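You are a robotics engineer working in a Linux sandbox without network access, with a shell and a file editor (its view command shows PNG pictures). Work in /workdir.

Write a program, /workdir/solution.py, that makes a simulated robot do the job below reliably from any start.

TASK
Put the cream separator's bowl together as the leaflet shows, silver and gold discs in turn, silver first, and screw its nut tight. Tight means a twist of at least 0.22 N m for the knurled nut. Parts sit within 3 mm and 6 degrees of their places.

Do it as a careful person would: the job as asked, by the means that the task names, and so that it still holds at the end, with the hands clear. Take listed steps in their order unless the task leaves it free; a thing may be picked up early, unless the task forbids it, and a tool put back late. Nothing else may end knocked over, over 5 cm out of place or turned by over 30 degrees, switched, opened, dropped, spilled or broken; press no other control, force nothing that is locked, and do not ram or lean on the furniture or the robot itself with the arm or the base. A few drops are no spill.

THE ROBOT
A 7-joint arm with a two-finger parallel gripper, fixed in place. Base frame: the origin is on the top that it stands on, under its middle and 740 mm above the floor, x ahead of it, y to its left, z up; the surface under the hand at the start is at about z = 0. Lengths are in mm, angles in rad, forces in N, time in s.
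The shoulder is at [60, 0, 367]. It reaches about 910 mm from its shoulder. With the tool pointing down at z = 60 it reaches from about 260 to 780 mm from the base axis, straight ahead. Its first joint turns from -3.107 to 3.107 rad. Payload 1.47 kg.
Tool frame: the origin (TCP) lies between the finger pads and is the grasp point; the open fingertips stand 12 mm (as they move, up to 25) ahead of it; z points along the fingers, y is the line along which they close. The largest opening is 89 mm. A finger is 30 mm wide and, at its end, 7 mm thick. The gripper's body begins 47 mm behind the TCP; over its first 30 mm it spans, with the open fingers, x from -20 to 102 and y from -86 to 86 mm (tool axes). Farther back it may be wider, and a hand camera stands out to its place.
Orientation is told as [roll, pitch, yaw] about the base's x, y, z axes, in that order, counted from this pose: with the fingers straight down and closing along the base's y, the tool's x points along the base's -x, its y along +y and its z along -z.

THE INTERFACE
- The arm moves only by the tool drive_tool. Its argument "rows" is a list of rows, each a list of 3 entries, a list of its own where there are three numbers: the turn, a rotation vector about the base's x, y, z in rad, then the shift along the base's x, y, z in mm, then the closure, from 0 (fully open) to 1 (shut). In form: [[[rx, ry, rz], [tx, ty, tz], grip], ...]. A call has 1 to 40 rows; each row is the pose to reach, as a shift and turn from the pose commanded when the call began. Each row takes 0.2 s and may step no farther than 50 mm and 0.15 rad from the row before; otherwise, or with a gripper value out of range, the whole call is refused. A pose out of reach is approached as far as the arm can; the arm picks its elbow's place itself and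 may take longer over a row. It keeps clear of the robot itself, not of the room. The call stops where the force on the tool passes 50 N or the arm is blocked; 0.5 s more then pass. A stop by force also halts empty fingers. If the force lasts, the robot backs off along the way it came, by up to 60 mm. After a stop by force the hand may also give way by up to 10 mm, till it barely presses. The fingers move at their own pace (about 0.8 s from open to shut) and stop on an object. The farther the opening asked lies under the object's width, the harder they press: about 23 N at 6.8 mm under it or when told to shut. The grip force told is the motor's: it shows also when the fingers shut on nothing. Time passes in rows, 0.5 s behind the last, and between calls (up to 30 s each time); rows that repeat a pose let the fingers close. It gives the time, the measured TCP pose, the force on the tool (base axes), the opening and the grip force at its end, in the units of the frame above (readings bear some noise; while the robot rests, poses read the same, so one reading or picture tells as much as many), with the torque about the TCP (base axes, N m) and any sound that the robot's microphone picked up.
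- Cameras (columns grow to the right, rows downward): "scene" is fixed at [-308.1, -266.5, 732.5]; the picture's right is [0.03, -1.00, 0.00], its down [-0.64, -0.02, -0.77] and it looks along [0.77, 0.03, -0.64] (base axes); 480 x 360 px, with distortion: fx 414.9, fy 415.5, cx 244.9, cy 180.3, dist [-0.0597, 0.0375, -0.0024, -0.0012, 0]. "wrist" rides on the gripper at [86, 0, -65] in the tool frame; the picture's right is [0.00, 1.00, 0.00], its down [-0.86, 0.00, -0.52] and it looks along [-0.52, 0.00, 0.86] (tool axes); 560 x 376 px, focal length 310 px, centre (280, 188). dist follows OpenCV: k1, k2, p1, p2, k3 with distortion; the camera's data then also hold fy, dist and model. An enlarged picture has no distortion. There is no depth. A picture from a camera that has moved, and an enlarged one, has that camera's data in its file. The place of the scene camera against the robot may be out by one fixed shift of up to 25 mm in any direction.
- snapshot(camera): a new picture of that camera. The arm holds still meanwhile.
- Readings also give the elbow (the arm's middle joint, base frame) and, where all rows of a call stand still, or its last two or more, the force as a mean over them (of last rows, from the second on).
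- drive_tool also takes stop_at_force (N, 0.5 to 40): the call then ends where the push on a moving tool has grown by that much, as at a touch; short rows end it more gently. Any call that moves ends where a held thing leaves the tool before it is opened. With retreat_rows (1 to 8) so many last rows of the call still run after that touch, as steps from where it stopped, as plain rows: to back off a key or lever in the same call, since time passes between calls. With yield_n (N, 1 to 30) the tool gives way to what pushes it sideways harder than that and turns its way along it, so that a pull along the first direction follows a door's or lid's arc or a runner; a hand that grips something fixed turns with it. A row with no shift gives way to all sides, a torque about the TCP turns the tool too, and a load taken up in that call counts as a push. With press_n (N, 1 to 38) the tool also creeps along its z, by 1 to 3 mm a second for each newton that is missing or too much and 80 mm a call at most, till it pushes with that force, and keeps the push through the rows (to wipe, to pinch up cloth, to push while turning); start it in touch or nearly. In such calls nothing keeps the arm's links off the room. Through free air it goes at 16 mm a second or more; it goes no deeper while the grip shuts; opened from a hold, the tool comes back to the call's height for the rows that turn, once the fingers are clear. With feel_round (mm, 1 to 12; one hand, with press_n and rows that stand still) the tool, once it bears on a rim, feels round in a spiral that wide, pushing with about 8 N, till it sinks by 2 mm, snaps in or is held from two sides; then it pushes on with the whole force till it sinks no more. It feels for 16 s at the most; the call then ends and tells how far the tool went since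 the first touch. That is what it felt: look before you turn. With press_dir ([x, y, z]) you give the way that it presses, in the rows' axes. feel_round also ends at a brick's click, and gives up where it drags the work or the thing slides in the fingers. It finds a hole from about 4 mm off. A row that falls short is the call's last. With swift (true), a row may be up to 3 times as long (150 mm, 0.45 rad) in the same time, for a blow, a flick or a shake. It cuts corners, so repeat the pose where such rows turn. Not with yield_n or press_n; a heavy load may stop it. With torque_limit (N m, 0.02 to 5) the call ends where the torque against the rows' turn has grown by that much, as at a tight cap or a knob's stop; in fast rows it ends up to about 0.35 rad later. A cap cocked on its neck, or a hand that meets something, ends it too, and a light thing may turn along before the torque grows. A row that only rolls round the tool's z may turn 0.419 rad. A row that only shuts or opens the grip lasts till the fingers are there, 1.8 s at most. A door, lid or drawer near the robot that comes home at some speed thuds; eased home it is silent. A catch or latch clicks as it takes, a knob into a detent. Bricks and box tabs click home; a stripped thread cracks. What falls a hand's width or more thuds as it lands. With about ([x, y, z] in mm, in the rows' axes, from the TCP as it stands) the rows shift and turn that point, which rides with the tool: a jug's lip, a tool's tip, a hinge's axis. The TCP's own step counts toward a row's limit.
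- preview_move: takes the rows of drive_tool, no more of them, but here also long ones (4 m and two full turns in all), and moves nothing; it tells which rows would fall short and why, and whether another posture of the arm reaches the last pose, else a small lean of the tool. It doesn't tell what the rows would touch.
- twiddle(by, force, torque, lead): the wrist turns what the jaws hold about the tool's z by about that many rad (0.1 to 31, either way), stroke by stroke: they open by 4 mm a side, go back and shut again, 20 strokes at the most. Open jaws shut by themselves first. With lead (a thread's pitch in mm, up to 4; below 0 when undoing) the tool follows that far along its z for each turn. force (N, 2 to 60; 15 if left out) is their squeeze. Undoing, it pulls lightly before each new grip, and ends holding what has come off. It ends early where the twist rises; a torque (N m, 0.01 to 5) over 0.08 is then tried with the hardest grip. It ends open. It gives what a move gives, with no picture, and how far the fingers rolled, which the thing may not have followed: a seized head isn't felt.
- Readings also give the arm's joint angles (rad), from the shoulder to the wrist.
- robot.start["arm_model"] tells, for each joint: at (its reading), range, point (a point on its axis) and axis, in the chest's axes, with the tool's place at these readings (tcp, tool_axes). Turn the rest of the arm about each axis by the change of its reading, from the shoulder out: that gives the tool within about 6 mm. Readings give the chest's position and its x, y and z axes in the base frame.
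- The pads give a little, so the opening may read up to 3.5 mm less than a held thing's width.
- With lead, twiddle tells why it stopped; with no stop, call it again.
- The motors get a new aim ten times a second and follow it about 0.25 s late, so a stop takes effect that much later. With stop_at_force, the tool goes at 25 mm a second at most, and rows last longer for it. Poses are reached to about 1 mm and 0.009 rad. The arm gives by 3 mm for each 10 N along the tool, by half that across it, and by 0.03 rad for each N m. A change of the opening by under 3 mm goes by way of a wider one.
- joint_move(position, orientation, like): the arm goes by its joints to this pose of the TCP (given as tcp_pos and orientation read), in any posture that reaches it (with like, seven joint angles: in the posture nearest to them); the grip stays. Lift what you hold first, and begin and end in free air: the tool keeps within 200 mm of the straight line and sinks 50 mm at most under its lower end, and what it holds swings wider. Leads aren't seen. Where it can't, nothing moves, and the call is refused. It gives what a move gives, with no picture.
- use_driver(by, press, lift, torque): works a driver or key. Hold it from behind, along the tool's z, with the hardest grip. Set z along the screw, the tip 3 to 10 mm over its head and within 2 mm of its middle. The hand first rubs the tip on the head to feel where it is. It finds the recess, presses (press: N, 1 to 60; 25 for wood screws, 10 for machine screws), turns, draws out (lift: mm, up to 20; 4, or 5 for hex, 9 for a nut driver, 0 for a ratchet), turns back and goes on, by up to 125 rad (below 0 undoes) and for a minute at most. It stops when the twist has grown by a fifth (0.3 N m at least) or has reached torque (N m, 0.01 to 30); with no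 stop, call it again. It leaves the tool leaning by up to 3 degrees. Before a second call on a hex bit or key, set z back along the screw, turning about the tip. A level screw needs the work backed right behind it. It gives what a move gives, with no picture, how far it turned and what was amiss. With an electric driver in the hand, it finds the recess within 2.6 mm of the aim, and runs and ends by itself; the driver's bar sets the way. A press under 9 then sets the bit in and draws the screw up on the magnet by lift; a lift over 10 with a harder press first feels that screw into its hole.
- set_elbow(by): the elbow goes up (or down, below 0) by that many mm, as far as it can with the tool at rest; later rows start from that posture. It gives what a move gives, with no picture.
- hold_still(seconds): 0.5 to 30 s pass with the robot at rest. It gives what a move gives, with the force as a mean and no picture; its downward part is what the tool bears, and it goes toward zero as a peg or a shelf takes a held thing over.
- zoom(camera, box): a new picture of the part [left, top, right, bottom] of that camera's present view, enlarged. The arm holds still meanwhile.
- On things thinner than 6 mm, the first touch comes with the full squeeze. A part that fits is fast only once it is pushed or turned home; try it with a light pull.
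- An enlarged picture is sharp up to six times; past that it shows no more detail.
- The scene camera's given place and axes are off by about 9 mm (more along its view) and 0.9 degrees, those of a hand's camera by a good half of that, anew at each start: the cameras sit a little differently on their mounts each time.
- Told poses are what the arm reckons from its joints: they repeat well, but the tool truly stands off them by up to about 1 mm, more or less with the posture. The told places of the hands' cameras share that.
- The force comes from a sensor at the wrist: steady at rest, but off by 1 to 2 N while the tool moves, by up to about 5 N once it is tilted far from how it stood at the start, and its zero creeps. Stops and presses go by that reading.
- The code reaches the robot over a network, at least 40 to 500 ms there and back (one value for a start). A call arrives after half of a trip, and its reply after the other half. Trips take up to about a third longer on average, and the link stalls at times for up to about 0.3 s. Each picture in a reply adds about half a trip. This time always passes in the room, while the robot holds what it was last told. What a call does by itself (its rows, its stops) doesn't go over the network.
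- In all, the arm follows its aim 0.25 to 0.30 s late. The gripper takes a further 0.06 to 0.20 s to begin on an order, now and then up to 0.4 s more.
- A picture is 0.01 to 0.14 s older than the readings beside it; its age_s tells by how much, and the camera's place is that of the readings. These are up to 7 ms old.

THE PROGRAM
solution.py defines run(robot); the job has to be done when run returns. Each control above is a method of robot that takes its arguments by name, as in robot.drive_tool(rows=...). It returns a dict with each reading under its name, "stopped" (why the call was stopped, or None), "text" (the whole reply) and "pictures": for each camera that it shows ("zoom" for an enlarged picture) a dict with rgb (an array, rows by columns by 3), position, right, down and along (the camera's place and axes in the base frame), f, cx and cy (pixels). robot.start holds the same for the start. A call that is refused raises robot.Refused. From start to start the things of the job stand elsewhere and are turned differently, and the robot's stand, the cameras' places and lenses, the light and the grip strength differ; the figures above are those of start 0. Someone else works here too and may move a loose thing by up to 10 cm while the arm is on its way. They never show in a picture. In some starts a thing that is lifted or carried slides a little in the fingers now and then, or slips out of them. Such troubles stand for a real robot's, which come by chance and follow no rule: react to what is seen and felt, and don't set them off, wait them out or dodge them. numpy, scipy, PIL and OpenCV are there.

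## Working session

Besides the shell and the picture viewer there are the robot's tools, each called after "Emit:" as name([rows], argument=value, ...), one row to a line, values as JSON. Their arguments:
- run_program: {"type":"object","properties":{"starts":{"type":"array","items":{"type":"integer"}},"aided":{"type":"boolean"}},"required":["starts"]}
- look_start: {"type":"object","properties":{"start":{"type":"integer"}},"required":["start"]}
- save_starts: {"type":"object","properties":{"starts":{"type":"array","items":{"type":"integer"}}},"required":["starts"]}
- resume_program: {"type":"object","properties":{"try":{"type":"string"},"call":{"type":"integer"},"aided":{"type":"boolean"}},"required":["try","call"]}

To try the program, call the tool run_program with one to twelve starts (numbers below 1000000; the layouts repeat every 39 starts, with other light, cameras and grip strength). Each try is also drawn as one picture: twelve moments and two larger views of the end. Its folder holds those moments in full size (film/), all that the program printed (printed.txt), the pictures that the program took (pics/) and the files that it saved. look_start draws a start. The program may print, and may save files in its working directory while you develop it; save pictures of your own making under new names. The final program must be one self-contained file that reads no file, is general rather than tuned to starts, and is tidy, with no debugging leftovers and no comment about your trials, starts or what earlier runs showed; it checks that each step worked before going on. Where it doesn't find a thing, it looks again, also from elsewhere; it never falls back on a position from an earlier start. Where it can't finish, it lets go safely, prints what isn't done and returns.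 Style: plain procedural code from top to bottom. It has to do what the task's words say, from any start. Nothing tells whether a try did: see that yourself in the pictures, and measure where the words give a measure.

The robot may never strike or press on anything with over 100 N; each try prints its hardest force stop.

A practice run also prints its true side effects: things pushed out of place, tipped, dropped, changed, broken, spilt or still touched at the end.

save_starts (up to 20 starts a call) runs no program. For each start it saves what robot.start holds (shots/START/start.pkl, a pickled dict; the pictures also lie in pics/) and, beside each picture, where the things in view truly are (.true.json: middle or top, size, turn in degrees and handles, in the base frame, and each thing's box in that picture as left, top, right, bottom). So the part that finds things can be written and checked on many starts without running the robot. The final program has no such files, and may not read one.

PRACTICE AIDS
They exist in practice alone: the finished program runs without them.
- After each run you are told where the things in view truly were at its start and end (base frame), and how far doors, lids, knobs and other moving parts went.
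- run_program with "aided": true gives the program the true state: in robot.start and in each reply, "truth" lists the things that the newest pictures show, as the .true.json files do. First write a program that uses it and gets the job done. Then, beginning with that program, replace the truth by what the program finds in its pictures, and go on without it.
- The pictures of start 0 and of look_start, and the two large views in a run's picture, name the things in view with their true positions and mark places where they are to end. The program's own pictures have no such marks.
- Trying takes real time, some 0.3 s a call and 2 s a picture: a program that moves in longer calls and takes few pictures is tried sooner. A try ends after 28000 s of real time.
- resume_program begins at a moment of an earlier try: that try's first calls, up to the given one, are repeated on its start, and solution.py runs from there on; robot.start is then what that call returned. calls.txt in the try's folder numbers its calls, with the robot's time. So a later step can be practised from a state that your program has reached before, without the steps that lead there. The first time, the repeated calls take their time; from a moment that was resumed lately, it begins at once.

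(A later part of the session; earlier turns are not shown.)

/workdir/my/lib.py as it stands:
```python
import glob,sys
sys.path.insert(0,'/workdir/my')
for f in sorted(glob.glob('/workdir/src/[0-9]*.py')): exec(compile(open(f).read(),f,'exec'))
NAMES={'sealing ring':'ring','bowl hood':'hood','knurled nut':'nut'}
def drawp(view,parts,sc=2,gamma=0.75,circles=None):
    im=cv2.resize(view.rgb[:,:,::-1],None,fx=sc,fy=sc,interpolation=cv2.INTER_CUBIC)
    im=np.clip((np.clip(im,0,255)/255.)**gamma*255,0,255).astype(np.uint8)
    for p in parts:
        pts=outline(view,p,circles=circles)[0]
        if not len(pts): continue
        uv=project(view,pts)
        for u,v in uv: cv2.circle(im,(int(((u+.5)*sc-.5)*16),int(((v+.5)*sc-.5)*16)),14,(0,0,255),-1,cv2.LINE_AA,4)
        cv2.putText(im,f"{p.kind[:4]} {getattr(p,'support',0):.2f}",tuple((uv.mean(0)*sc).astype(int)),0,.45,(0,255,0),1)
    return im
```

```bash
cd /workdir && ls runs/023_start128 && cat runs/023_start128/out.txt | cut -c1-170 | head -200
```

```text
calls.txt
film
film.png
log.pkl
out.txt
pics
printed.txt
solution.py
[10] mount [-0.  -1.7  3.9  0.7  4.4  0.1] base [221.2 339.2  -0. ] 15 [ 0.  -1.4  0.2 -1.4 -1.6  0.4  0.6]
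[13] pick ring at [446.7 378.7  12. ] cost 7.3 depth 0.0 grasp (2, -8, 6, 0.66) z [ 0.61  0.   -0.79]
[16]    close [-1.   0.6  0. ] 0.61 shown 0.75
[18]    short 0.1 width 6.8 F [-1.2, 0.6, -0.2]
[22]    held moved [0.7 1.2 0.5] tilt [-0.051  0.045 -0.036] 0.70
[23]    spindle [-0.7 -0.   0. ] 0.80
[26]    reached 47.9 of 47.5 F [-1.0, 0.8, 0.5] w 6.8 
[29]    seat [-0.7  0.2 -0.5] tilt [-0.015  0.007] 0.85
[33] pick distributor at [444.5 258.5  -0. ] cost 1.5 depth 0.0 grasp (50, 0, 10, 0.66) z [ 0.61  0.   -0.79]
[35]    close [-0.4  0.2  0. ] 0.81 shown 1.00
[37]    short -0.1 width 22.1 F [-0.3, 0.6, 0.0]
[41]    held moved [ 0.6  1.1 -0.6] tilt [0.001 0.    0.001] 0.73
[42]    spindle [-0.7  0.7 -0. ] 0.62
[45]    reached 41.8 of 39.5 F [-0.3, 0.9, 0.2] w 22.1 stopped in row 29: the force o
[48]    seat [-0.3 -0.   0.9] tilt [-0.003 -0.001] 0.71
[51] pick silver disc at [213.  490.5  24.2] cost 4.1 depth 0.0 grasp (1, -6, 6, 0.66) z [ 0.61  0.   -0.79]
[53]    close [-0.2  0.1  0. ] 0.98 shown 1.00
[55]    short 0.4 width 58.3 F [-0.7, 0.9, 0.1]
[59]    held moved [ 0.8  1.1 -0.5] tilt [ 0.007 -0.004  0.005] 0.92
[60]    spindle [-0.9  0.4 -0. ] 0.52
[63]    reached 51.6 of 51.0 F [-1.0, 0.2, 2.5] w 58.0 
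[66]    seat [-1.7  1.3 11.5] tilt [ 0.046 -0.011] 0.73
[66] LEFT silver disc [221. 339.  44.] 72.5 None
[75]    examine silver disc [221. 339.  67.] (array([221.5, 340.4,  53.8]), array([-0.  ,  0.01,  1.  ]), 0.69)
[83]    examine silver disc [361. 651.  23.] None
[91]    examine silver disc [371. 712.  23.] None
[99]    examine silver disc [352. 760.  23.] None
[109]    examine silver disc [-104.  264.   23.] (array([-142.3,  227.5,   60.9]), array([-0.26, -0.95,  0.17]), 0.45)
[116]    examine silver disc [-142.  227.   61.] (array([-174.3,  189.7,   72.3]), array([-0.23,  0.97, -0.12]), 0.42)
[118]    aim [-224.  129.   23.] 154.0
[118]    aim [-224.  129.   23.] 154.0
[118]    aim [-224.  129.   23.] 154.0
[118]    examine silver disc [-224.  129.   23.] None
[128]    examine silver disc [-111.  461.   23.] None
[141]    examine silver disc [ 198. -136.   23.] None
[141]    aim [-197. -108.   23.] 23.3
[142]    way 570.4 620.3 [0.4]
[142]    aim [-197. -108.   23.] 23.3
[142]    way 570.4 620.3 [0.4]
[142]    aim [-197. -108.   23.] 23.3
[142]    way 570.4 620.3 [0.4]
[142]    examine silver disc [-197. -108.   23.] None
[149] pick silver disc at [305.3 521.7  24.2] cost 3.8 depth 0.0 grasp (1, -6, 6, 0.66) z [ 0.61  0.   -0.79]
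[151]    close [-0.2  0.3  0. ] 0.98 shown 1.00
[153]    short 0.2 width 58.8 F [-0.1, 0.3, 0.0]
[157]    held moved [ 0.9  1.2 -0.9] tilt [ 0.007 -0.019  0.006] 0.98
[158]    spindle [0.6 1.2 0. ] 0.92
[161]    reached 54.5 of 51.0 F [0.2, 0.0, -0.2] w 58.8 stopped in row 25: the force o
[164]    seat [ 0.5 -0.7  6.8] tilt [-0.018  0.005] 0.72
[164] LEFT silver disc [221. 339.  44.] 71.5 None
[173]    examine silver disc [221. 339.  67.] (array([221.2, 339.5,  56.7]), array([-0.01, -0.02,  1.  ]), 0.65)
[181]    examine silver disc [361. 652.  23.] None
[189]    examine silver disc [334. 763.  23.] None
[199]    examine silver disc [-104.  262.   23.] (array([-128.3,  229.4,   64.8]), array([ 0.36, -0.76,  0.54]), 0.39)
[202]    aim [-223.  129.   23.] 151.9
[202]    aim [-223.  129.   23.] 151.9
[202]    aim [-223.  129.   23.] 151.9
[202]    examine silver disc [-223.  129.   23.] None
[212]    examine silver disc [-110.  462.   23.] None
[225]    examine silver disc [ 197. -133.   23.] None
[225]    aim [-196. -108.   23.] 23.0
[226]    way 565.4 620.8 [0.5]
[226]    aim [-196. -108.   23.] 23.0
[226]    way 565.4 620.8 [0.5]
[226]    aim [-196. -108.   23.] 23.0
[226]    way 565.4 620.8 [0.5]
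[226]    examine silver disc [-196. -108.   23.] None
[226]    aim [-171.   18.   23.] 82.3
[226]    aim [-171.   18.   23.] 82.3
[226]    aim [-171.   18.   23.] 82.3
[226]    examine silver disc [-171.   18.   23.] None
[233] pick silver disc at [137.1 549.6  24.2] cost 3.8 depth 0.0 grasp (1, -6, 6, 0.66) z [ 0.61  0.   -0.79]
[235]    close [ 0.3 -0.1  0. ] 1.00 shown 1.00
[237]    short 0.2 width 59.5 F [0.3, 0.0, -0.8]
[241]    held moved [1.4 0.6 0.1] tilt [-0.    -0.015 -0.   ] 0.96
[242]    spindle [0.5 0.9 0. ] 0.96
[245]    reached 52.1 of 51.0 F [0.2, 0.0, -0.6] w 59.5 stopped in row 25: the force o
[248]    seat [ 1.2 -0.4  7.6] tilt [ 0.006 -0.01 ] 0.82
[248] LEFT silver disc [221. 339.  44.] 72.8 None
[257]    examine silver disc [221. 339.  67.] (array([221.9, 338.8,  60.8]), array([-0.01, -0.03,  1.  ]), 0.7)
[266]    examine silver disc [364. 670.  23.] None
[274]    examine silver disc [343. 761.  23.] None
[284]    examine silver disc [-103.  265.   23.] (array([-135.8,  229.1,   62.1]), array([ 0.37, -0.76,  0.53]), 0.39)
[292]    examine silver disc [372. 715.  23.] None
[302]    examine silver disc [-128.  261.   23.] (array([-160.5,  221.8,   63.1]), array([-0.38,  0.92, -0.09]), 0.27)
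[302]    aim [-224.  128.   23.] 157.9
[302]    aim [-224.  128.   23.] 157.9
[302]    aim [-224.  128.   23.] 157.9
[302]    examine silver disc [-224.  128.   23.] None
[313]    examine silver disc [-110.  461.   23.] None
[326]    examine silver disc [ 198. -136.   23.] None
[326]    aim [-197. -108.   23.] 23.2
[327]    way 573.0 621.9 [0.3]
[327]    aim [-197. -108.   23.] 23.2
[327]    way 573.0 621.9 [0.3]
[327]    aim [-197. -108.   23.] 23.2
[327]    way 573.0 621.9 [0.3]
[327]    examine silver disc [-197. -108.   23.] None
[334] pick silver disc at [151.8 638.2  24.2] cost 3.7 depth 0.0 grasp (1, -6, 6, 0.66) z [ 0.61  0.   -0.79]
[336]    close [0.1 0.1 0. ] 0.99 shown 1.00
[338]    short 0.3 width 58.0 F [-0.4, -0.1, -0.5]
[342]    held moved [ 1.5  1.  -0.5] tilt [ 0.002 -0.013  0.001] 0.99
[343]    spindle [0.5 1.1 0. ] 0.93
[346]    reached 63.4 of 51.0 F [-0.4, 0.2, -0.7] w 58.0 stopped in row 23: the force o
[347]    reached 62.5 of 51.0 F [0.1, -0.6, 0.9] w 58.0 stopped in row 4: the force on
[348]    reached 61.8 of 51.0 F [0.3, -1.0, 0.4] w 58.0 stopped in row 4: the force on
[351]    held moved [-0.3 -0.  -0.1] tilt [ 0.001 -0.001  0.001] 0.95
[352]    spindle [ 0.4  0.9 -0. ] 0.90
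[355]    reached 62.3 of 51.0 F [0.0, -0.4, 0.3] w 58.0 stopped in row 23: the force o
[356]    reached 61.7 of 51.0 F [-0.3, -0.4, 0.2] w 58.0 stopped in row 4: the force on
[357]    reached 61.5 of 51.0 F [-0.2, -0.7, 0.2] w 58.0 stopped in row 4: the force on
[360]    held moved [ 0.3 -0.  -0.1] tilt [ 0.001 -0.002  0.001] 0.95
[361]    spindle [ 0.6  1.1 -0. ] 0.93
[364]    reached 62.0 of 51.0 F [0.0, -0.9, 0.0] w 58.0 stopped in row 24: the force o
[365]    reached 61.7 of 51.0 F [-0.4, -0.8, -0.1] w 58.0 stopped in row 4: the force on
[366]    reached 61.7 of 51.0 F [-0.7, -0.5, 0.0] w 58.0 stopped in row 4: the force on
[369]    seat [ 0.  -1.2  7.4] tilt [-0.011  0.06 ] 0.65
[369] LEFT silver disc [221. 339.  44.] 72.0 None
[378]    examine silver disc [221. 339.  67.] (array([223.5, 357.7,  49.1]), array([0.1 , 0.61, 0.79]), 0.37)
[386]    examine silver disc [361. 649.  23.] None
[393]    examine silver disc [339. 762.  23.] None
[403]    examine silver disc [-104.  266.   23.] (array([-133.1,  226. ,   46.1]), array([ 0.44, -0.9 , -0.09]), 0.43)
[410]    examine silver disc [-133.  226.   46.] (array([-174.9,  185.8,   62.1]), array([-0.23,  0.97,  0.04]), 0.47)
[419]    examine silver disc [368. 695.  23.] None
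[429]    examine silver disc [160. 799.  23.] (array([133.6, 753.3,  38.9]), array([ 0.96, -0.2 ,  0.2 ]), 0.27)
[438]    examine silver disc [-110.  464.   23.] None
[446]    examine silver disc [229. 789.  23.] None
[459]    examine silver disc [ 197. -135.   23.] None
[459]    aim [-198. -108.   23.] 23.4
[460]    way 570.9 623.0 [0.3]
[460]    aim [-198. -108.   23.] 23.4
[460]    way 570.9 623.0 [0.3]
[460]    aim [-198. -108.   23.] 23.4
[460]    way 570.9 623.0 [0.3]
[460]    examine silver disc [-198. -108.   23.] None
[467] pick silver disc at [243.1 668.6  24.2] cost 3.6 depth 0.0 grasp (1, -6, 6, 0.66) z [ 0.61  0.   -0.79]
[469]    close [-0.   0.4  0. ] 0.98 shown 1.00
[471]    short 0.1 width 59.2 F [0.6, -0.4, -1.1]
[475]    held moved [ 1.3  1.2 -0.9] tilt [ 0.003 -0.017  0.002] 0.96
[476]    spindle [0.5 1.1 0. ] 0.90
[479]    reached 64.8 of 51.0 F [0.7, -0.3, -0.8] w 59.2 stopped in row 22: the force o
[480]    reached 64.4 of 51.0 F [0.7, -0.7, -0.7] w 59.2 stopped in row 4: the force on
[481]    reached 64.0 of 51.0 F [0.5, -0.9, -0.1] w 58.8 stopped in row 4: the force on
[484]    held moved [ 0.  -0.4  0. ] tilt [0.029 0.007 0.023] 0.98
[485]    spindle [0.5 1.  0. ] 0.92
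[488]    reached 61.7 of 51.0 F [0.7, -1.0, -0.6] w 58.8 stopped in row 23: the force o
[489]    reached 61.0 of 51.0 F [0.9, -1.1, 0.0] w 58.8 stopped in row 4: the force on
[490]    reached 60.7 of 51.0 F [0.8, -0.7, 0.1] w 58.8 stopped in row 4: the force on
[493]    held moved [-0.3  0.1  0. ] tilt [0.014 0.008 0.012] 0.99
[494]    spindle [0.5 0.9 0. ] 0.90
[497]    reached 67.0 of 51.0 F [0.2, -0.4, -1.1] w 58.8 stopped in row 22: the force o
[498]    reached 64.6 of 51.0 F [1.0, -0.7, -1.0] w 58.8 stopped in row 4: the force on
[499]    reached 64.2 of 51.0 F [0.3, -0.3, -0.9] w 59.2 stopped in row 4: the force on
[502]    seat [ 0.2 -1.3  7.1] tilt [-0.032  0.079] 0.54
[502] LEFT silver disc [221. 339.  44.] 72.0 None
[511]    examine silver disc [221. 339.  67.] (array([214.9, 355.8,  60.5]), array([-0.27,  0.71,  0.66]), 0.57)
[520]    examine silver disc [353. 748.  23.] None
[528]    examine silver disc [365. 668.  23.] None
[535]    examine silver disc [356. 622.  23.] None
[544]    examine silver disc [-105.  264.   23.] (array([-132.6,  226.5,   48.7]), array([ 0.43, -0.9 , -0.1 ]), 0.37)
[554]    examine silver disc [370. 706.  23.] None
[554]    aim [-225.  127.   23.] 162.1
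[554]    aim [-225.  127.   23.] 162.1
[554]    aim [-225.  127.   23.] 162.1
[554]    examine silver disc [-225.  127.   23.] None
[563]    examine silver disc [119. 636.  23.] None
[570]    examine silver disc [160. 799.  23.] (array([133.8, 752.7,  38. ]), array([ 0.95, -0.21,  0.22]), 0.28)
[579]    examine silver disc [-109.  464.   23.] None
[584]    aim [-197. -108.   23.] 23.3
[584]    way 536.5 381.6 [0.]
[584]    aim [-197. -108.   23.] 23.3
[584]    way 536.5 381.6 [0.]
[584]    aim [-197. -108.   23.] 23.3
[584]    way 536.5 381.6 [0.]
[584]    examine silver disc [-197. -108.   23.] None
[592]    examine silver disc [ 197. -135.   23.] None
[592]    aim [-172.   18.   23.] 84.8
[592]    aim [-172.   18.   23.] 84.8
[592]    aim [-172.   18.   23.] 84.8
[592]    examine silver disc [-172.   18.   23.] None
[602]    way 7.9 4.0 [0.]
[605]    examine silver disc [499. 263.  24.] (array([533.7, 307. ,  27.1]), array([ 0.2 , -0.97,  0.13]), 0.44)
[611]    examine silver disc [534. 307.  27.] None
[624]    examine silver disc [368. 691.  23.] None
[632]    examine silver disc [-128.  260.   23.] (array([-162.5,  219.4,   59.8]), array([-0.43,  0.9 , -0.  ]), 0.3)
[640]    examine silver disc [330. 764.  23.] None
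[651]    examine silver disc [-109.  464.   23.] (array([-122.9,  428.2,   30.9]), array([ 1.  , -0.  ,  0.02]), 0.36)
[664]    examine silver disc [ 197. -135.   23.] None
[664]    aim [-197. -108.   23.] 23.3
[665]    way 570.8 619.1 [0.3]
[665]    aim [-197. -108.   23.] 23.3
[665]    way 570.8 619.1 [0.3]
[665]    aim [-197. -108.   23.] 23.3
[665]    way 570.8 619.1 [0.3]
[665]    examine silver disc [-197. -108.   23.] None
[669] Stopped: the silver disc was not found. Not put on: silver disc, gold disc, silver disc, gold disc, silver disc, gold disc, silver disc, gold disc, silver disc, gol
```

View /workdir/runs/023_start128/film.png

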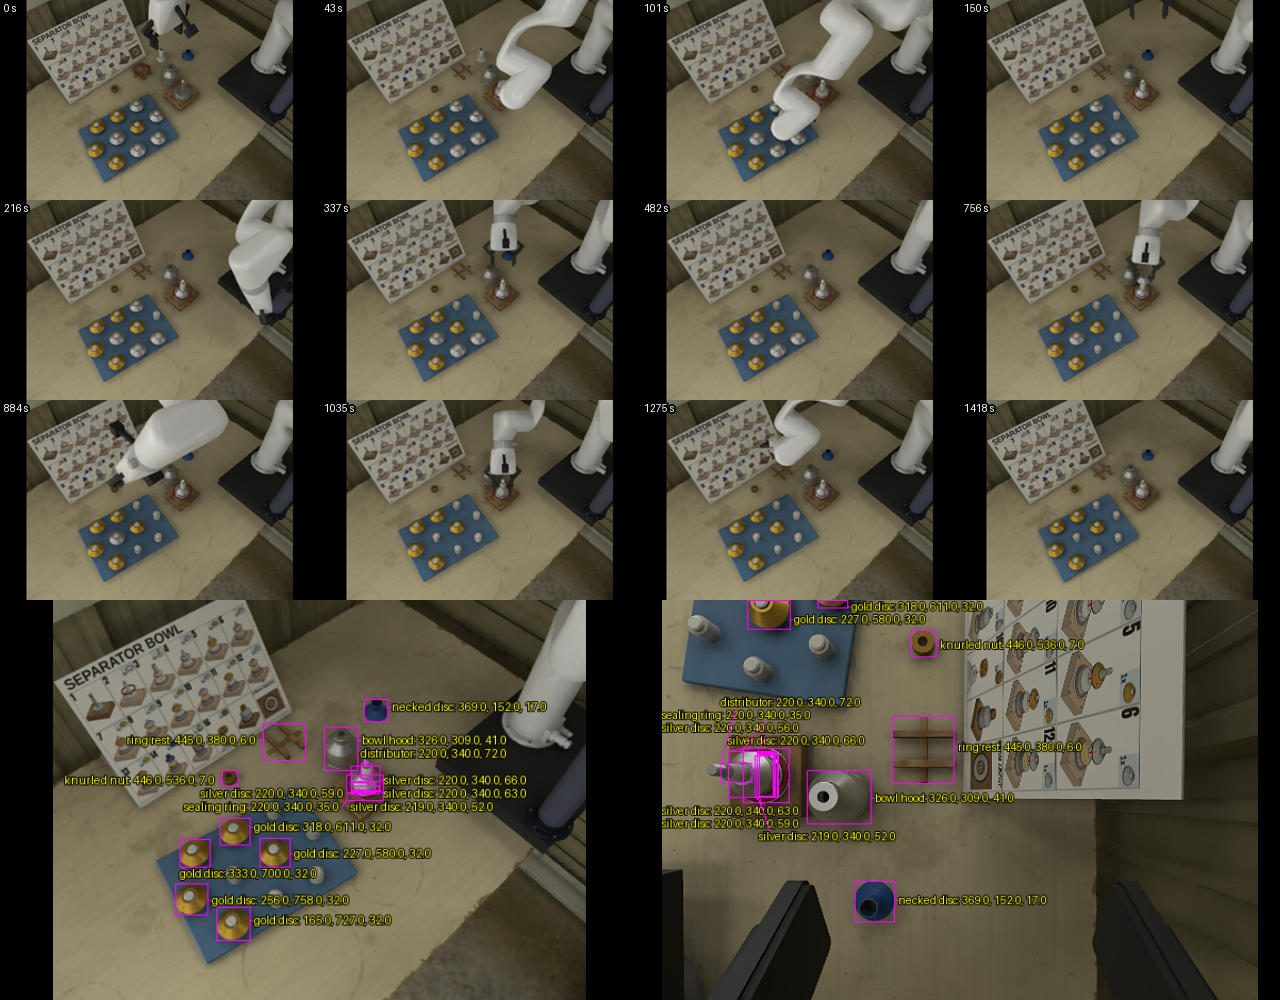

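```bash
cd /workdir && ls runs/023_start128/pics | head -40; grep -n "" runs/023_start123/out.txt | cut -c1-170 | sed -n 66,230p
```

```text
000_scene.json
000_scene.png
000_wrist.json
000_wrist.png
002_wrist.json
002_wrist.png
005_wrist.json
005_wrist.png
007_wrist.json
007_wrist.png
010_wrist.json
010_wrist.png
012_wrist.json
012_wrist.png
016_wrist.json
016_wrist.png
020_wrist.json
020_wrist.png
028_wrist.json
028_wrist.png
029_zoom.json
029_zoom.png
036_zoom.json
036_zoom.png
041_wrist.json
041_wrist.png
044_wrist.json
044_wrist.png
052_wrist.json
052_wrist.png
053_zoom.json
053_zoom.png
060_zoom.json
060_zoom.png
064_wrist.json
064_wrist.png
066_wrist.json
066_wrist.png
074_wrist.json
074_wrist.png
66:[190]    held moved [ 0.2  0.9 -0.4] tilt [-0.002  0.004 -0.002] 0.96
67:[191]    spindle [0.2 0.5 0. ] 0.90
68:[194]    reached 72.7 of 72.0 F [-0.4, -0.2, 0.9] w 58.5 
69:[197]    seat [-0.1  0.8  0.2] tilt [0.005 0.009] 0.92
70:[201] pick gold disc at [445.6 130.2  24.2] cost 4.5 depth 0.0 grasp (1, -6, 6, 0.66) z [ 0.61  0.   -0.79]
71:[203]    close [0.1 0.1 0. ] 1.00 shown 1.00
72:[205]    short 0.7 width 59.9 F [0.1, -0.5, 0.6]
73:[209]    held moved [ 0.6  0.9 -0.1] tilt [ 0.    -0.012  0.   ] 0.98
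74:[210]    spindle [0.2 0.2 0. ] 0.87
75:[213]    reached 75.7 of 75.5 F [-0.6, -0.3, 0.1] w 59.9 
76:[216]    seat [-0.4  0.4 -0.1] tilt [-0.003  0.007] 0.94
77:[220] pick silver disc at [415.   39.4  24.2] cost 4.7 depth 0.0 grasp (1, -6, 6, 0.66) z [ 0.61  0.   -0.79]
78:[222]    close [0.1 0.3 0. ] 1.00 shown 1.00
79:[224]    short 0.3 width 58.5 F [-0.5, 0.0, 0.4]
80:[227] LEFT silver disc [ 524. -117.  143.] 0.0 stopped in row 7: the held thing left the tool; the commanded pose is now the measured one
81:[237]    examine silver disc [ 524. -117.   24.] None
82:[245]    examine silver disc [373.   1.  23.] (array([375.4,  -0.4,  22.9]), array([-0.  ,  0.01, -1.  ]), 0.94)
83:[248] pick silver disc at [375.5  -0.6  31.1] cost 28.3 depth 0.0 grasp (1, -7, 6, 2.5) z [-0.6  0.  -0.8]
84:[251]    close [-0.1 -0.4 -0. ] 0.32 shown 0.80
85:[253]    short 0.5 width 59.6 F [0.1, -1.9, 3.3]
86:[258]    held moved [ 3.8  0.3 -1.8] tilt [ 0.008  0.003 -0.006] 0.76
87:[258] set down at [ 380. -360.    0.] cost 47.6 z [ 0.93  0.   -0.36] axis [-0.68 -0.68  0.28]
88:[260]    lowest 4.0 w 59.6 stopped in row 12: the force on the tool changed 
89:[261]    rolled [400.1, -341.6, 37.2] w 59.2 F [-1.2, 0.5, 3.2] None
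90:[261] LEFT silver disc [ 393. -349.   29.] 59.2 None
91:[271]    examine silver disc [ 387. -354.   24.] (array([ 402.9, -342.2,    9. ]), array([-0., -0.,  1.]), 0.88)
92:[274] pick silver disc at [ 402.9 -342.2    0. ] cost 16.4 depth 0.2 grasp (1, 0, 1.2, 0.0) z [ 0.  0. -1.]
93:[277]    close [-0.8 -0.2  0. ] 0.92 shown 0.94
94:[279]    short -0.8 width 58.5 F [-0.1, -0.5, 4.0]
95:[280] LEFT silver disc [ 402. -341.   23.] 0.0 stopped in row 7: the held thing left the tool; the commanded pose is now the measured one
96:[289]    examine silver disc [ 402. -341.   24.] (array([ 398.6, -341.1,    9.9]), array([-0., -0.,  1.]), 0.86)
97:[292] pick silver disc at [ 398.6 -341.1    0. ] cost 16.4 depth 0.2 grasp (1, 0, 1.2, 0.0) z [ 0.  0. -1.]
98:[295]    close [0.1 1.1 0. ] 0.04 shown 0.94
99:[304]    examine silver disc [ 399. -341.   24.] (array([ 398.6, -386.9,   38.6]), array([-0.4 , -0.91, -0.12]), 0.42)
100:[310]    examine silver disc [ 399. -387.   39.] (array([ 391.8, -407.4,   10. ]), array([ 0., -0.,  1.]), 0.91)
101:[313] pick silver disc at [ 391.7 -407.4    0. ] cost 16.1 depth 0.2 grasp (1, 0, 1.2, 0.0) z [ 0.  0. -1.]
102:[316]    close [-0.7 -0.   0. ] 0.93 shown 0.94
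103:[318]    short -0.9 width 59.6 F [0.1, 0.2, 3.7]
104:[319] LEFT silver disc [ 389. -406.   20.] 0.0 stopped in row 6: the held thing left the tool; the commanded pose is now the measured one
105:[328]    examine silver disc [ 390. -406.   24.] (array([ 391.5, -408.3,   10.1]), array([ 0., -0.,  1.]), 0.94)
106:[331] pick silver disc at [ 391.5 -408.3    0. ] cost 16.1 depth 0.2 grasp (1, 0, 1.2, 0.0) z [ 0.  0. -1.]
107:[334]    close [-0.9 -0.4  0. ] 0.92 shown 0.94
108:[336]    short -0.8 width 44.8 F [-3.1, 3.1, 20.5]
109:[346]    examine silver disc [ 391. -408.   24.] (array([ 394.6, -414.3,    9.8]), array([-0., -0.,  1.]), 0.9)
110:[349] pick silver disc at [ 394.7 -414.3    0. ] cost 17.0 depth 0.2 grasp (1, 0, 1.2, 0.0) z [ 0.  0. -1.]
111:[352]    close [1.1 0.6 0. ] 0.83 shown 0.94
112:[354]    short -0.9 width 59.6 F [0.6, -0.2, 3.8]
113:[355] LEFT silver disc [ 397. -414.   19.] 0.0 stopped in row 4: the held thing left the tool; the commanded pose is now the measured one
114:[364]    examine silver disc [ 397. -414.   24.] (array([ 396.4, -421. ,    9.7]), array([ 0., -0.,  1.]), 0.95)
115:[367] pick silver disc at [ 396.4 -421.     0. ] cost 16.9 depth 0.2 grasp (1, 0, 1.2, 0.0) z [ 0.  0. -1.]
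116:[370]    close [1.  0.5 0. ] 0.81 shown 0.94
117:[372]    short -0.7 width 46.2 F [-3.3, 3.9, 20.6]
118:[381]    examine silver disc [ 396. -421.   24.] (array([ 399.2, -437.8,   10. ]), array([-0., -0.,  1.]), 0.92)
119:[384] pick silver disc at [ 399.2 -437.8    0. ] cost 16.4 depth 0.2 grasp (1, 0, 1.2, 0.0) z [ 0.  0. -1.]
120:[387]    close [-0.6 -0.7  0. ] 0.95 shown 0.94
121:[389]    short -1.0 width 59.9 F [-0.4, -0.1, 3.6]
122:[390] LEFT silver disc [ 401. -441.   20.] 17.0 stopped in row 4: the held thing left the tool; the commanded pose is now the measured one
123:[399]    examine silver disc [ 401. -441.   24.] (array([ 408.7, -455.1,   10. ]), array([-0.,  0.,  1.]), 0.9)
124:[402] pick silver disc at [ 408.7 -455.1    0. ] cost 16.5 depth 0.2 grasp (1, 0, 1.2, 0.0) z [ 0.  0. -1.]
125:[405]    close [-0.1  1.   0. ] 0.85 shown 0.93
126:[407]    short -0.8 width 59.6 F [-0.6, -0.3, 3.4]
127:[408] LEFT silver disc [ 410. -455.   19.] 0.0 stopped in row 6: the force on the tool changed by as much as was asked; the commanded pose now lies on the row's line,
128:[417]    examine silver disc [ 410. -455.   24.] (array([ 416.8, -457.5,   10.2]), array([ 0., -0.,  1.]), 0.92)
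129:[420] pick silver disc at [ 416.8 -457.5    0. ] cost 16.4 depth 0.2 grasp (1, 0, 1.2, 0.0) z [ 0.  0. -1.]
130:[423]    close [-0.4 -0.6  0. ] 0.95 shown 0.94
131:[425]    short -1.1 width 46.6 F [-3.1, 3.9, 18.3]
132:[434]    examine silver disc [ 417. -457.   24.] (array([ 424.3, -472.3,    9.9]), array([ 0., -0.,  1.]), 0.86)
133:[437] pick silver disc at [ 424.3 -472.3    0. ] cost 16.5 depth 0.2 grasp (1, 0, 1.2, 0.0) z [ 0.  0. -1.]
134:[440]    close [0.1 1.3 0. ] 0.83 shown 0.93
135:[442]    short -0.9 width 43.7 F [-4.5, 4.5, 21.2]
136:[451]    examine silver disc [ 424. -472.   24.] (array([ 434.7, -478.8,    9.9]), array([-0.,  0.,  1.]), 0.89)
137:[454] pick silver disc at [ 434.8 -478.8    0. ] cost 17.3 depth 0.2 grasp (1, 0, 1.2, 0.0) z [ 0.  0. -1.]
138:[457]    close [0.9 0.2 0. ] 0.83 shown 0.94
139:[459]    short -0.9 width 51.4 F [-1.8, 2.7, 13.5]
140:[469]    examine silver disc [ 435. -479.   24.] (array([ 436.8, -483.8,    9.2]), array([ 0., -0.,  1.]), 0.87)
141:[472] pick silver disc at [ 436.8 -483.8    0. ] cost 16.7 depth 0.2 grasp (1, 0, 1.2, 0.0) z [ 0.  0. -1.]
142:[475]    close [ 0.2 -1.7  0. ] 0.96 shown 0.94
143:[477]    short -0.8 width 45.5 F [-3.6, 5.0, 19.3]
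144:[487]    examine silver disc [ 437. -484.   24.] (array([ 453.7, -498.6,   10. ]), array([ 0.  , -0.01,  1.  ]), 0.9)
145:[490] pick silver disc at [ 453.7 -498.6    0. ] cost 17.1 depth 0.2 grasp (1, 0, 1.2, 0.0) z [ 0.  0. -1.]
146:[493]    close [ 0.7 -1.2  0. ] 0.94 shown 0.94
147:[495]    short -1.0 width 59.6 F [-0.5, -0.6, 2.9]
148:[496] LEFT silver disc [ 456. -499.   21.] 0.0 stopped in row 6: the held thing left the tool; the commanded pose is now the measured one
149:[505]    examine silver disc [ 456. -500.   24.] (array([ 456.3, -499.5,    9.7]), array([ 0., -0.,  1.]), 0.86)
150:[508] pick silver disc at [ 456.3 -499.5    0. ] cost 17.1 depth 0.2 grasp (1, 0, 1.2, 0.0) z [ 0.  0. -1.]
151:[511]    close [ 0.9 -0.6  0. ] 0.89 shown 0.94
152:[513]    short -0.6 width 20.4 F [-1.9, 0.0, 8.4]
153:[522]    examine silver disc [ 456. -500.   24.] (array([ 471.7, -505.2,    9.9]), array([-0., -0.,  1.]), 0.87)
154:[522] Stopped: the silver disc could not be put on. Not put on: silver disc, gold disc, necked disc, hood, nut.
```

```bash
cd /workdir/my && cat rj.py dev.py sumr.py t20.py | head -150; ls
```

```text
from replay import *
from mont import mont
import lib
def surveyed(run):
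    log=getlog(run); f=Fake(log)
    job = new_job(f)
    views=[]; ld=lib.look_down
    def look_down2(job,*a):
        i=[k for k in range(f.i+1,len(log)) if log[k][0]=='snapshot'][0]
        job.reading=log[i-1][2]; f.i=i-1; views.append(look(job)); return views[-1]
    lib.look_down=look_down2
    try: lib.survey(job)
    finally: lib.look_down=ld
    return log,job,views
def plan(job,views,pts=(),sc=1.0):
    tot=0;n=0
    for v in views:
        uv=project(v,GROUND); c=sample(v.clear,uv)[...,None]>.99; tot=tot+sample(v.rgb,uv)*c; n=n+c
    im=np.clip((tot/np.maximum(n,1))[:,:,::-1]*1.2,0,255).astype(np.uint8)
    im[abs(job.leaflet)<3]=(0,0,255); im[(abs(beside(GROUND,np.array(job.fixtures+job.walls+job.rest)))<1.5).any(-1)]=(0,255,0); im[abs(beyond_area(job,GROUND))<1.5]=(255,0,255)
    for s in free_spots(job): cv2.circle(im,tuple(((s[:2]-WORKSPACE[0])/CELL).astype(int)),4,(255,255,0),-1)
    for p,r in pts: cv2.circle(im,tuple(((p[:2]-WORKSPACE[0])/CELL).astype(int)),int(r/CELL),(0,255,255),1)
    return im[::-1].copy()


import pickle as _pickle, time as _time
class _Log:
    def __init__(s, robot):
        s.robot, s.start, s.Refused, s.log = robot, robot.start, robot.Refused, [('start', {}, robot.start)]
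    def __getattr__(s, name):
        def call(**k):
            try: r = getattr(s.robot, name)(**k)
            except s.robot.Refused as e:
                s.log.append((name, k, str(e))); print('REFUSED', name, str(e)[:200]); raise
            s.log.append((name, k, r)); return r
        return call
_run = run
def run(robot):
    logged = _Log(robot)
    import builtins, io
    out = io.StringIO(); real = builtins.print
    builtins.print = lambda *a, **k: real(f'[{len(logged.log)-1}]', *a, file=out)
    try: _run(logged)
    except Exception as e:
        import traceback
        out.write(traceback.format_exc()); real('FAILED', repr(e))
    finally:
        builtins.print = real; open('out.txt', 'w').write(out.getvalue()); real(out.getvalue().splitlines()[-1])
        for name, k, r in logged.log:
            if isinstance(r, dict) and r.get('pictures'):
                for p in r['pictures'].values(): p['rgb'] = cv2.imencode('.png', np.asarray(p['rgb']))[1]
        _pickle.dump(logged.log, open('log.pkl', 'wb'))
"""Compact summary of tries: only the unusual lines."""
import sys,glob,re
import numpy as np
def nums(s): return [float(x) for x in re.findall(r'-?\d+\.?\d*(?:e-?\d+)?',s)]
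for d in sorted(glob.glob(f'/workdir/runs/{sys.argv[1]}*')):
    try: L=open(d+'/out.txt').read().splitlines()
    except Exception as e: print(d,e); continue
    print('==',d.split('/')[-1],L[0][:100]); last=''; lp=None; seats=[]
    for i,l in enumerate(L[1:],1):
        b=l.split('] ',1)[-1].strip(); n=nums(b); odd=True
        if b.startswith('pick'): last=l; odd=nums(b.split('cost')[1])[0]>14
        elif b.startswith('close'): odd=max(map(abs,n[:3]))>2.5 or n[3]<.5
        elif b.startswith('short'): odd=abs(n[0])>2.5
        elif b.startswith('held'): odd=max(map(abs,n[:3]))>3.5 or max(map(abs,n[3:6]))>.09 or n[6]<.58
        elif b.startswith('spindle'): odd=max(map(abs,n[:2]))>2.2 or n[3]<.35
        elif b.startswith('reached'): odd=(n[0]>n[1]+4) and not L[i+1].split('] ',1)[-1].strip().startswith('reached')
        elif b.startswith('seat'): odd=abs(n[2]-1)>4 or max(map(abs,n[3:5]))>.07 or n[5]<.55
        elif b.startswith(('nut on','pull')): odd='stopped' not in b
        elif b.startswith('way'): odd=min(n[:2])>12
        elif b.startswith('twiddle'): odd='None' not in b and n[0]<29
        elif b.startswith('The bowl'): odd=False; print('   OK')
        if odd:
            if last and last is not lp and not b.startswith(('pick','twiddle')): print('  ',last[:62]); 
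            lp=last; print('  ',l[:170])
from rj import *
import sys,time
for run in sys.argv[1:]:
    t=time.process_time(); log,job,views=surveyed(run)
    print(run,(job.mount*[1,1,1,1e3,1e3,1e3]).round(1),(job.joint_errors*1e3).round(1),job.bowl[0].foot.round(1),len(job.parts),len(views),round(time.process_time()-t,1),flush=True)
a.py
b.py
bases.json
cal.pkl
cal2.npy
calls.py
cam.py
cases.py
dev.py
e1.py
e2.py
e3.py
e4.py
e5.py
exp2.py
exp3.py
exp_drop.py
exp_nut.py
exp_slip.py
explib.py
geo.py
kin.py
lib.py
m1.png
m2.png
mont.py
rep.py
replay.py
rj.py
shots.py
src_v22
sub.py
sumr.py
t.py
t10.py
t11.py
t12.py
t13.py
t14.py
t15.py
t16.py
t17.py
t18.py
t19.py
t2.py
t20.py
t3.py
t4.py
t5.py
t6.py
t7.py
t8.py
t9.py
tpose.py
```

```bash
cd /workdir/my && cat exp2.py exp3.py explib.py exp_drop.py ../mkx.sh | head -190; cat replay.py calls.py
```

```text
def tip(w): return float(np.interp(w,[0,8,20,34,45,60,75,89],[23.6,24.2,24.4,23.8,22.8,20.4,16.6,11.5]))
def G(w): return float(np.clip(1-w/89,0,1))
def jk(p,R):
    q,e=S.K.ik(np.array(p,float),R); print('ik',np.round(q,2),round(e,1))
    jm(p,R,q)
def truth(r=None):
    r=r or call('snapshot',camera='scene')
    return r['truth']
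def show(name,near):
    T=[t for t in truth() if t['name']==name]
    if T:
        t=min(T,key=lambda t:np.hypot(*(np.array(t['centre'][:2])-near[:2]))); print('  TRUE',t['name'],t['centre'],t['size'],t['tilt'],t['foot_top_z'])
def look(P,mm):
    p=np.array(S.r['tcp_pos']); R=rot_of(S.r)
    c=dict(position=p+R@CAM,right=R[:,1],down=R@[-.8564,0,-.5164],along=R@[-.5164,0,.8564],f=310,cx=280,cy=188,rgb=np.zeros((376,560)))
    return zoom_at('wrist',c,P,mm)
def at(P,R,g): return np.array(P,float)-R@np.array(g,float)
def settle(p,R=None):
    go(p,R,hold=2)
B=np.array([395.0,84.7,0])
UP=np.array([0,0,1.])
def go(p,R=None,grip=None,step=45,rstep=0.14,hold=0,**k):
    if getattr(S,'cmd',None) is None: S.cmd=(np.array(S.r['tcp_pos']),rot_of(S.r))
    p0,Rn=S.cmd
    if R is None: R=Rn
    if p is None: p=p0
    if grip is not None: S.grip=grip
    rv=Rot.from_matrix(R@Rn.T).as_rotvec(); d=np.array(p,float)-p0
    n=int(max(1,np.ceil(np.linalg.norm(d)/step),np.ceil(np.linalg.norm(rv)/rstep)))
    assert n+hold<=40,n
    rows=[[list(rv*i/n),list(d*i/n),S.grip] for i in list(range(1,n+1))+[n]*hold]
    r=call('drive_tool',rows=rows,**k)
    S.cmd=(np.array(p,float),R) if not r['stopped'] else (np.array(r['tcp_pos']),R)
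    print('go',np.round(p,1),'err',np.round(np.array(r['tcp_pos'])-p,1),np.round(Rot.from_matrix(rot_of(r)@R.T).as_rotvec()*1000),'F',r['ft_force'],'w',r['grip_width'],r['grasp_force'],(r['stopped'] or '')[:30],r.get('sound',''))
    return r
def jk(p,R):
    q,e=S.K.ik(np.array(p,float),R); jm(p,R,q); S.cmd=(np.array(p,float),R)
def run(robot):
    job = Record(robot=robot, reading=robot.start, aim=measured_pose(robot.start), opening=WIDEST, arm=arm_model(robot.start), mount=np.zeros(6), tint=None, parts=[], bowl=[])
    scene = make_view(robot.start["pictures"]["scene"])
    tint = chroma(cv2.GaussianBlur(scene.rgb,(0,0),1)) - bench_tint(scene)
    blue = ((tint[...,1] > 0.4) & (tint[...,0] < -0.25)).astype(np.uint8)
    n, lab, stats, mid = cv2.connectedComponentsWithStats(blue)
    board = ground_point(scene, mid[1+stats[1:,4].argmax()], 10)
    print('board', board.round(), np.sort(stats[1:,4])[-3:])
    job.area = ConvexHull([SHOULDER, job.aim[0][:2], board[:2], board[:2]+[0,100], board[:2]+[0,-100]]).equations
    v = look_down(job, board, 520)
    print(job.reading['joint angles'])
    f = detect(v, 'base', least=0.4)
    f.sort(key=lambda p:-p.support-p.roundness)
    print([(p.foot.round(), round(p.support,2)) for p in f])
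    base = f[0].foot
    job.area = ConvexHull([SHOULDER, job.aim[0][:2], board[:2], base[:2]]).equations
    for h, side in ((520,1.4),(330,0),(520,-1.4)):
        look_down(job, base, h, side); print(job.reading['joint angles'], job.reading['time_s'])
import numpy as np, cv2, pickle
from scipy.spatial.transform import Rotation as Rot
R0=np.diag([-1.,1,-1])
def rot_of(r): return Rot.from_euler('xyz',r['orientation']).as_matrix()@R0
def rpy(R): return Rot.from_matrix(R@R0).as_euler('xyz')
def tool_R(az,tilt):
    # az: horizontal direction of tool +x (camera side); tilt>0 raises the camera
    return Rot.from_euler('z',az-np.pi).as_matrix()@Rot.from_euler('y',tilt).as_matrix()@R0
CAM=np.array([86.,0,-65])
class S: pass
def init(robot):
    S.robot=robot; S.r=robot.start; S.grip=0.
def call(name,**k):
    r=getattr(S.robot,name)(**k)
    if 'tcp_pos' in r: S.r=r
    return r
def go(p,R=None,grip=None,step=45,rstep=0.14,hold=0,**k):
    p0=np.array(S.r['tcp_pos']); Rn=rot_of(S.r)
    if R is None: R=Rn
    if grip is not None: S.grip=grip
    rv=Rot.from_matrix(R@Rn.T).as_rotvec(); d=np.array(p,float)-p0
    n=int(max(1,np.ceil(np.linalg.norm(d)/step),np.ceil(np.linalg.norm(rv)/rstep)))
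    assert n+hold<=40,n
    rows=[[list(rv*i/n),list(d*i/n),S.grip] for i in list(range(1,n+1))+[n]*hold]
    r=call('drive_tool',rows=rows,**k)
    print('go',np.round(p,1),'->',r['tcp_pos'],'F',r['ft_force'],'M',r['moment'],'w',r['grip_width'],r['grasp_force'],r['stopped'],'t',r['time_s'])
    return r
def jm(p,R,like=None):
    k=dict(position=list(map(float,p)),orientation=list(map(float,rpy(R))))
    if like is not None: k['like']=list(map(float,like))
    r=call('joint_move',**k)
    print('jm',np.round(p,1),'->',r['tcp_pos'],r['joint angles'],r['stopped'],'t',r['time_s'])
    return r
def proj(c,P):
    d=np.asarray(P,float)-c['position']
    x=d@c['right']/(d@c['along']); y=d@c['down']/(d@c['along'])
    return np.stack([c['f']*x+c['cx'],c.get('fy',c['f'])*y+c['cy']],-1)
def zoom_at(cam,c,P,mm):
    u,v=proj(c,P); h=c['f']*mm/2/((np.asarray(P)-c['position'])@c['along'])
    H,W=c['rgb'].shape[:2]; w=h*W/H
    b=[max(0,u-w),max(0,v-h),min(W,u+w),min(H,v+h)]
    return call('zoom',camera=cam,box=[float(x) for x in b])['pictures']['zoom']
def view(P,az,tilt,dist,off=0):
    R=tool_R(az,tilt); al=R@np.array([-.5164,0,.8564]); dn=R@np.array([-.8564,0,-.5164])
    return np.array(P,float)-al*dist+dn*off-R@CAM,R

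def look_at(job, point, side, tilt=0.1, distance=300):
    tools = hand_axes(heading_of(point) + AZIMUTHS, tilt)
    tcps = point - tools @ (CAMERA + distance * np.array([-np.sin(CAMERA_DOWN), 0, np.cos(CAMERA_DOWN)]))
    angles, cost = rate_poses(job, tcps, tools, WIDEST)
    best = np.argmin(cost + 6 * np.abs(wrapped(AZIMUTHS - side)))
    travel(job, tcps[best], tools[best], angles[best])
    return look(job, point, 150)

NAMES={'ring':'sealing ring','hood':'bowl hood','nut':'knurled nut'}
def run(robot):
    job = Record(robot=robot, reading=robot.start, opening=WIDEST,
                 arm=arm_model(robot.start), mount=np.zeros(6), tint=None, parts=[], bowl=[], places=[],
                 fixtures=ROBOT_COLUMNS)
    survey(job)
    rng = np.random.default_rng(int(abs(job.bowl[0].foot[0]) * 10))
    import pickle
    cases = []; dropped = []
    for kind in ["ring", "distributor", "silver disc", "gold disc", "silver disc", "gold disc", "necked disc", "hood", "nut"]:
        held = None
        try:
            for _ in range(2):
                held = held or pick(job, kind)
        except Trouble: pass
        if not held: continue
        plan = plan_placing(job, held, 80)
        tcp, tool = pose_of(job.reading)
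        way = plan.tcp - tcp; share = rng.uniform(0.1, 1.0); d = unit(way)
        drive(job, [(tcp + share * way - 60 * d, tool)])
        shut = 1 - (held.grasp.width + 14) / WIDEST
        order(job, "drive_tool", rows=[[[0, 0, 0], (d * s).tolist(), shut] for s in (30, 60, 90, 90)])
        where = in_room(job, held).foot
        set_fingers(job, WIDEST)
        print("dropped", kind, where.round(), job.reading.get("sound"))
        wide = look_down(job, where, 420)
        r = job.robot.snapshot(camera="scene")
        truth = {t['name'] + str(np.round(t['centre'], -1)): t for t in job.robot.log[-2][2]["truth"] + r["truth"]}.values()
        mine = [t for t in truth if NAMES.get(kind, kind) in t['name']
                and not any(np.linalg.norm(np.array(t['centre'][:2]) - p.foot[:2]) < 5 for p in job.parts if p.kind == kind)
                and not any(np.linalg.norm(np.array(t['centre']) - c) < 5 for c in dropped)]
        if not mine:
            print("  not seen"); cases.append(dict(kind=kind, where=where, wide=wide, true=None)); continue
        t = min(mine, key=lambda t: np.linalg.norm(np.array(t['centre'][:2]) - where[:2]))
        print("  ", t)
        c = np.array(t['centre'], float); dropped.append(c)
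        aim = np.r_[c[:2] + rng.normal(0, 5, 2), 20]
        views = [look_at(job, aim, side) for side in (0.0, 2.0, -2.0)] if 230 < np.linalg.norm(c[:2] - SHOULDER) < 800 and c[2] > -10 else []
        cases.append(dict(kind=kind, where=where, wide=wide, true=t, views=views, aim=aim, parts=[Record(kind=p.kind, foot=p.foot.copy(), axis=p.axis) for p in job.parts + job.bowl], fixtures=job.fixtures, area=job.area, truth=list(truth)))
        job.fixtures = np.vstack([job.fixtures, np.r_[c[:2], 40, 2 * c[2]]])
    for case in cases:
        for v in [case['wide']] + case.get('views', []):
            v.rgb = cv2.imencode('.png', v.rgb.astype(np.uint8))[1]; v.clear = cv2.imencode('.png', v.clear.astype(np.uint8))[1]; del v.soft
    pickle.dump(cases, open('cases.pkl', 'wb'))
cd /workdir; cat src/[0-9]*.py my/exp_$1.py my/dev.py > solution.py; python3 -m py_compile solution.py
"""Replay a logged try offline (open loop) with hooks on fit_part."""
import lib
from rep import *
G=lib.__dict__
class End(Exception): pass
class Fake:
    def __init__(s,log): s.log,s.i,s.start=log,0,log[0][2]
    class Refused(Exception): pass
    def __getattr__(s,name):
        def call(**k):
            s.i+=1
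            if s.i>=len(s.log) or s.log[s.i][0]!=name: raise End(f'{s.i} {name}')
            r=s.log[s.i][2]
            if isinstance(r,str): raise s.Refused(r)
            return r
        return call
def crop(v,parts,centre,mm,size=420,gamma=.8):
    c=project(v,centre); sc=size/(mm*v.f[0]/((centre-v.position)@v.axes[2])); h=size/2/sc
    A=np.float32([[sc,0,-(c[0]-h)*sc],[0,sc,-(c[1]-h)*sc]])
    im=cv2.warpAffine(v.rgb[:,:,::-1]*(.7+.3*v.clear[...,None]),A,(size,size),flags=cv2.INTER_CUBIC)
    im=((im.clip(0,255)/255)**gamma*255).astype(np.uint8)
    for p,others,circles in parts:
        pts=outline(v,p,others,circles)[0]
        if len(pts):
          for u in project(v,pts): cv2.circle(im,tuple((A@np.r_[u,1]*16).round().astype(int)),16,(0,0,255),-1,cv2.LINE_AA,4)
    return im
def replay(run,quiet=True):
    log=getlog(run); f=Fake(log); fits=[]; orig=G['fit_part']
    def hook(view,guess,freedom=(50,50,.01,1e-4),reaches=(4,2.5,1.2,.8),others=(),circles=None):
        p=orig(view,guess,freedom,reaches,others,circles)
        fits.append(Record(i=f.i,view=view,guess=Record(**vars(guess)),part=Record(**vars(p)),others=list(others),circles=circles,caller=sys._getframe(1).f_code.co_name)); return p
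    G['fit_part']=hook
    if quiet: G['print']=lambda *a,**k:None
    try: G['run'](f)
    except (End,G['Trouble']) as e: print('end',repr(e))
    G['fit_part']=orig
    return log,fits
from rep import *
import sys
log=pickle.load(open(f'/workdir/runs/{sys.argv[1]}/log.pkl','rb'))
rng=range(int(sys.argv[2]),min(int(sys.argv[3])+1,len(log))) if len(sys.argv)>3 else [i for i,(n,k,r) in enumerate(log) if isinstance(r,str) or (r.get('stopped') and 'as much as was asked' not in r['stopped'])]
for i in rng:
    n,k,r=log[i]
    a={x:(y if x!='rows' else (len(y),np.round(y[-1][1],1).tolist(),round(y[-1][2],2))) for x,y in k.items() if x not in('like','box','orientation','position')}
    if isinstance(r,str): print(i,n,a,'REFUSED',r[:150]); continue
    print(i,n,a,*([r['time_s'],r['tcp_pos'],r['orientation'],'F',r['ft_force'],'w',r['grip_width'],(r.get('stopped') or '').replace('the force on the tool changed by as much as was asked','TOUCH').split('; the commanded')[0][:200]] if 'tcp_pos' in r else []), r.get('sound') or '')
```

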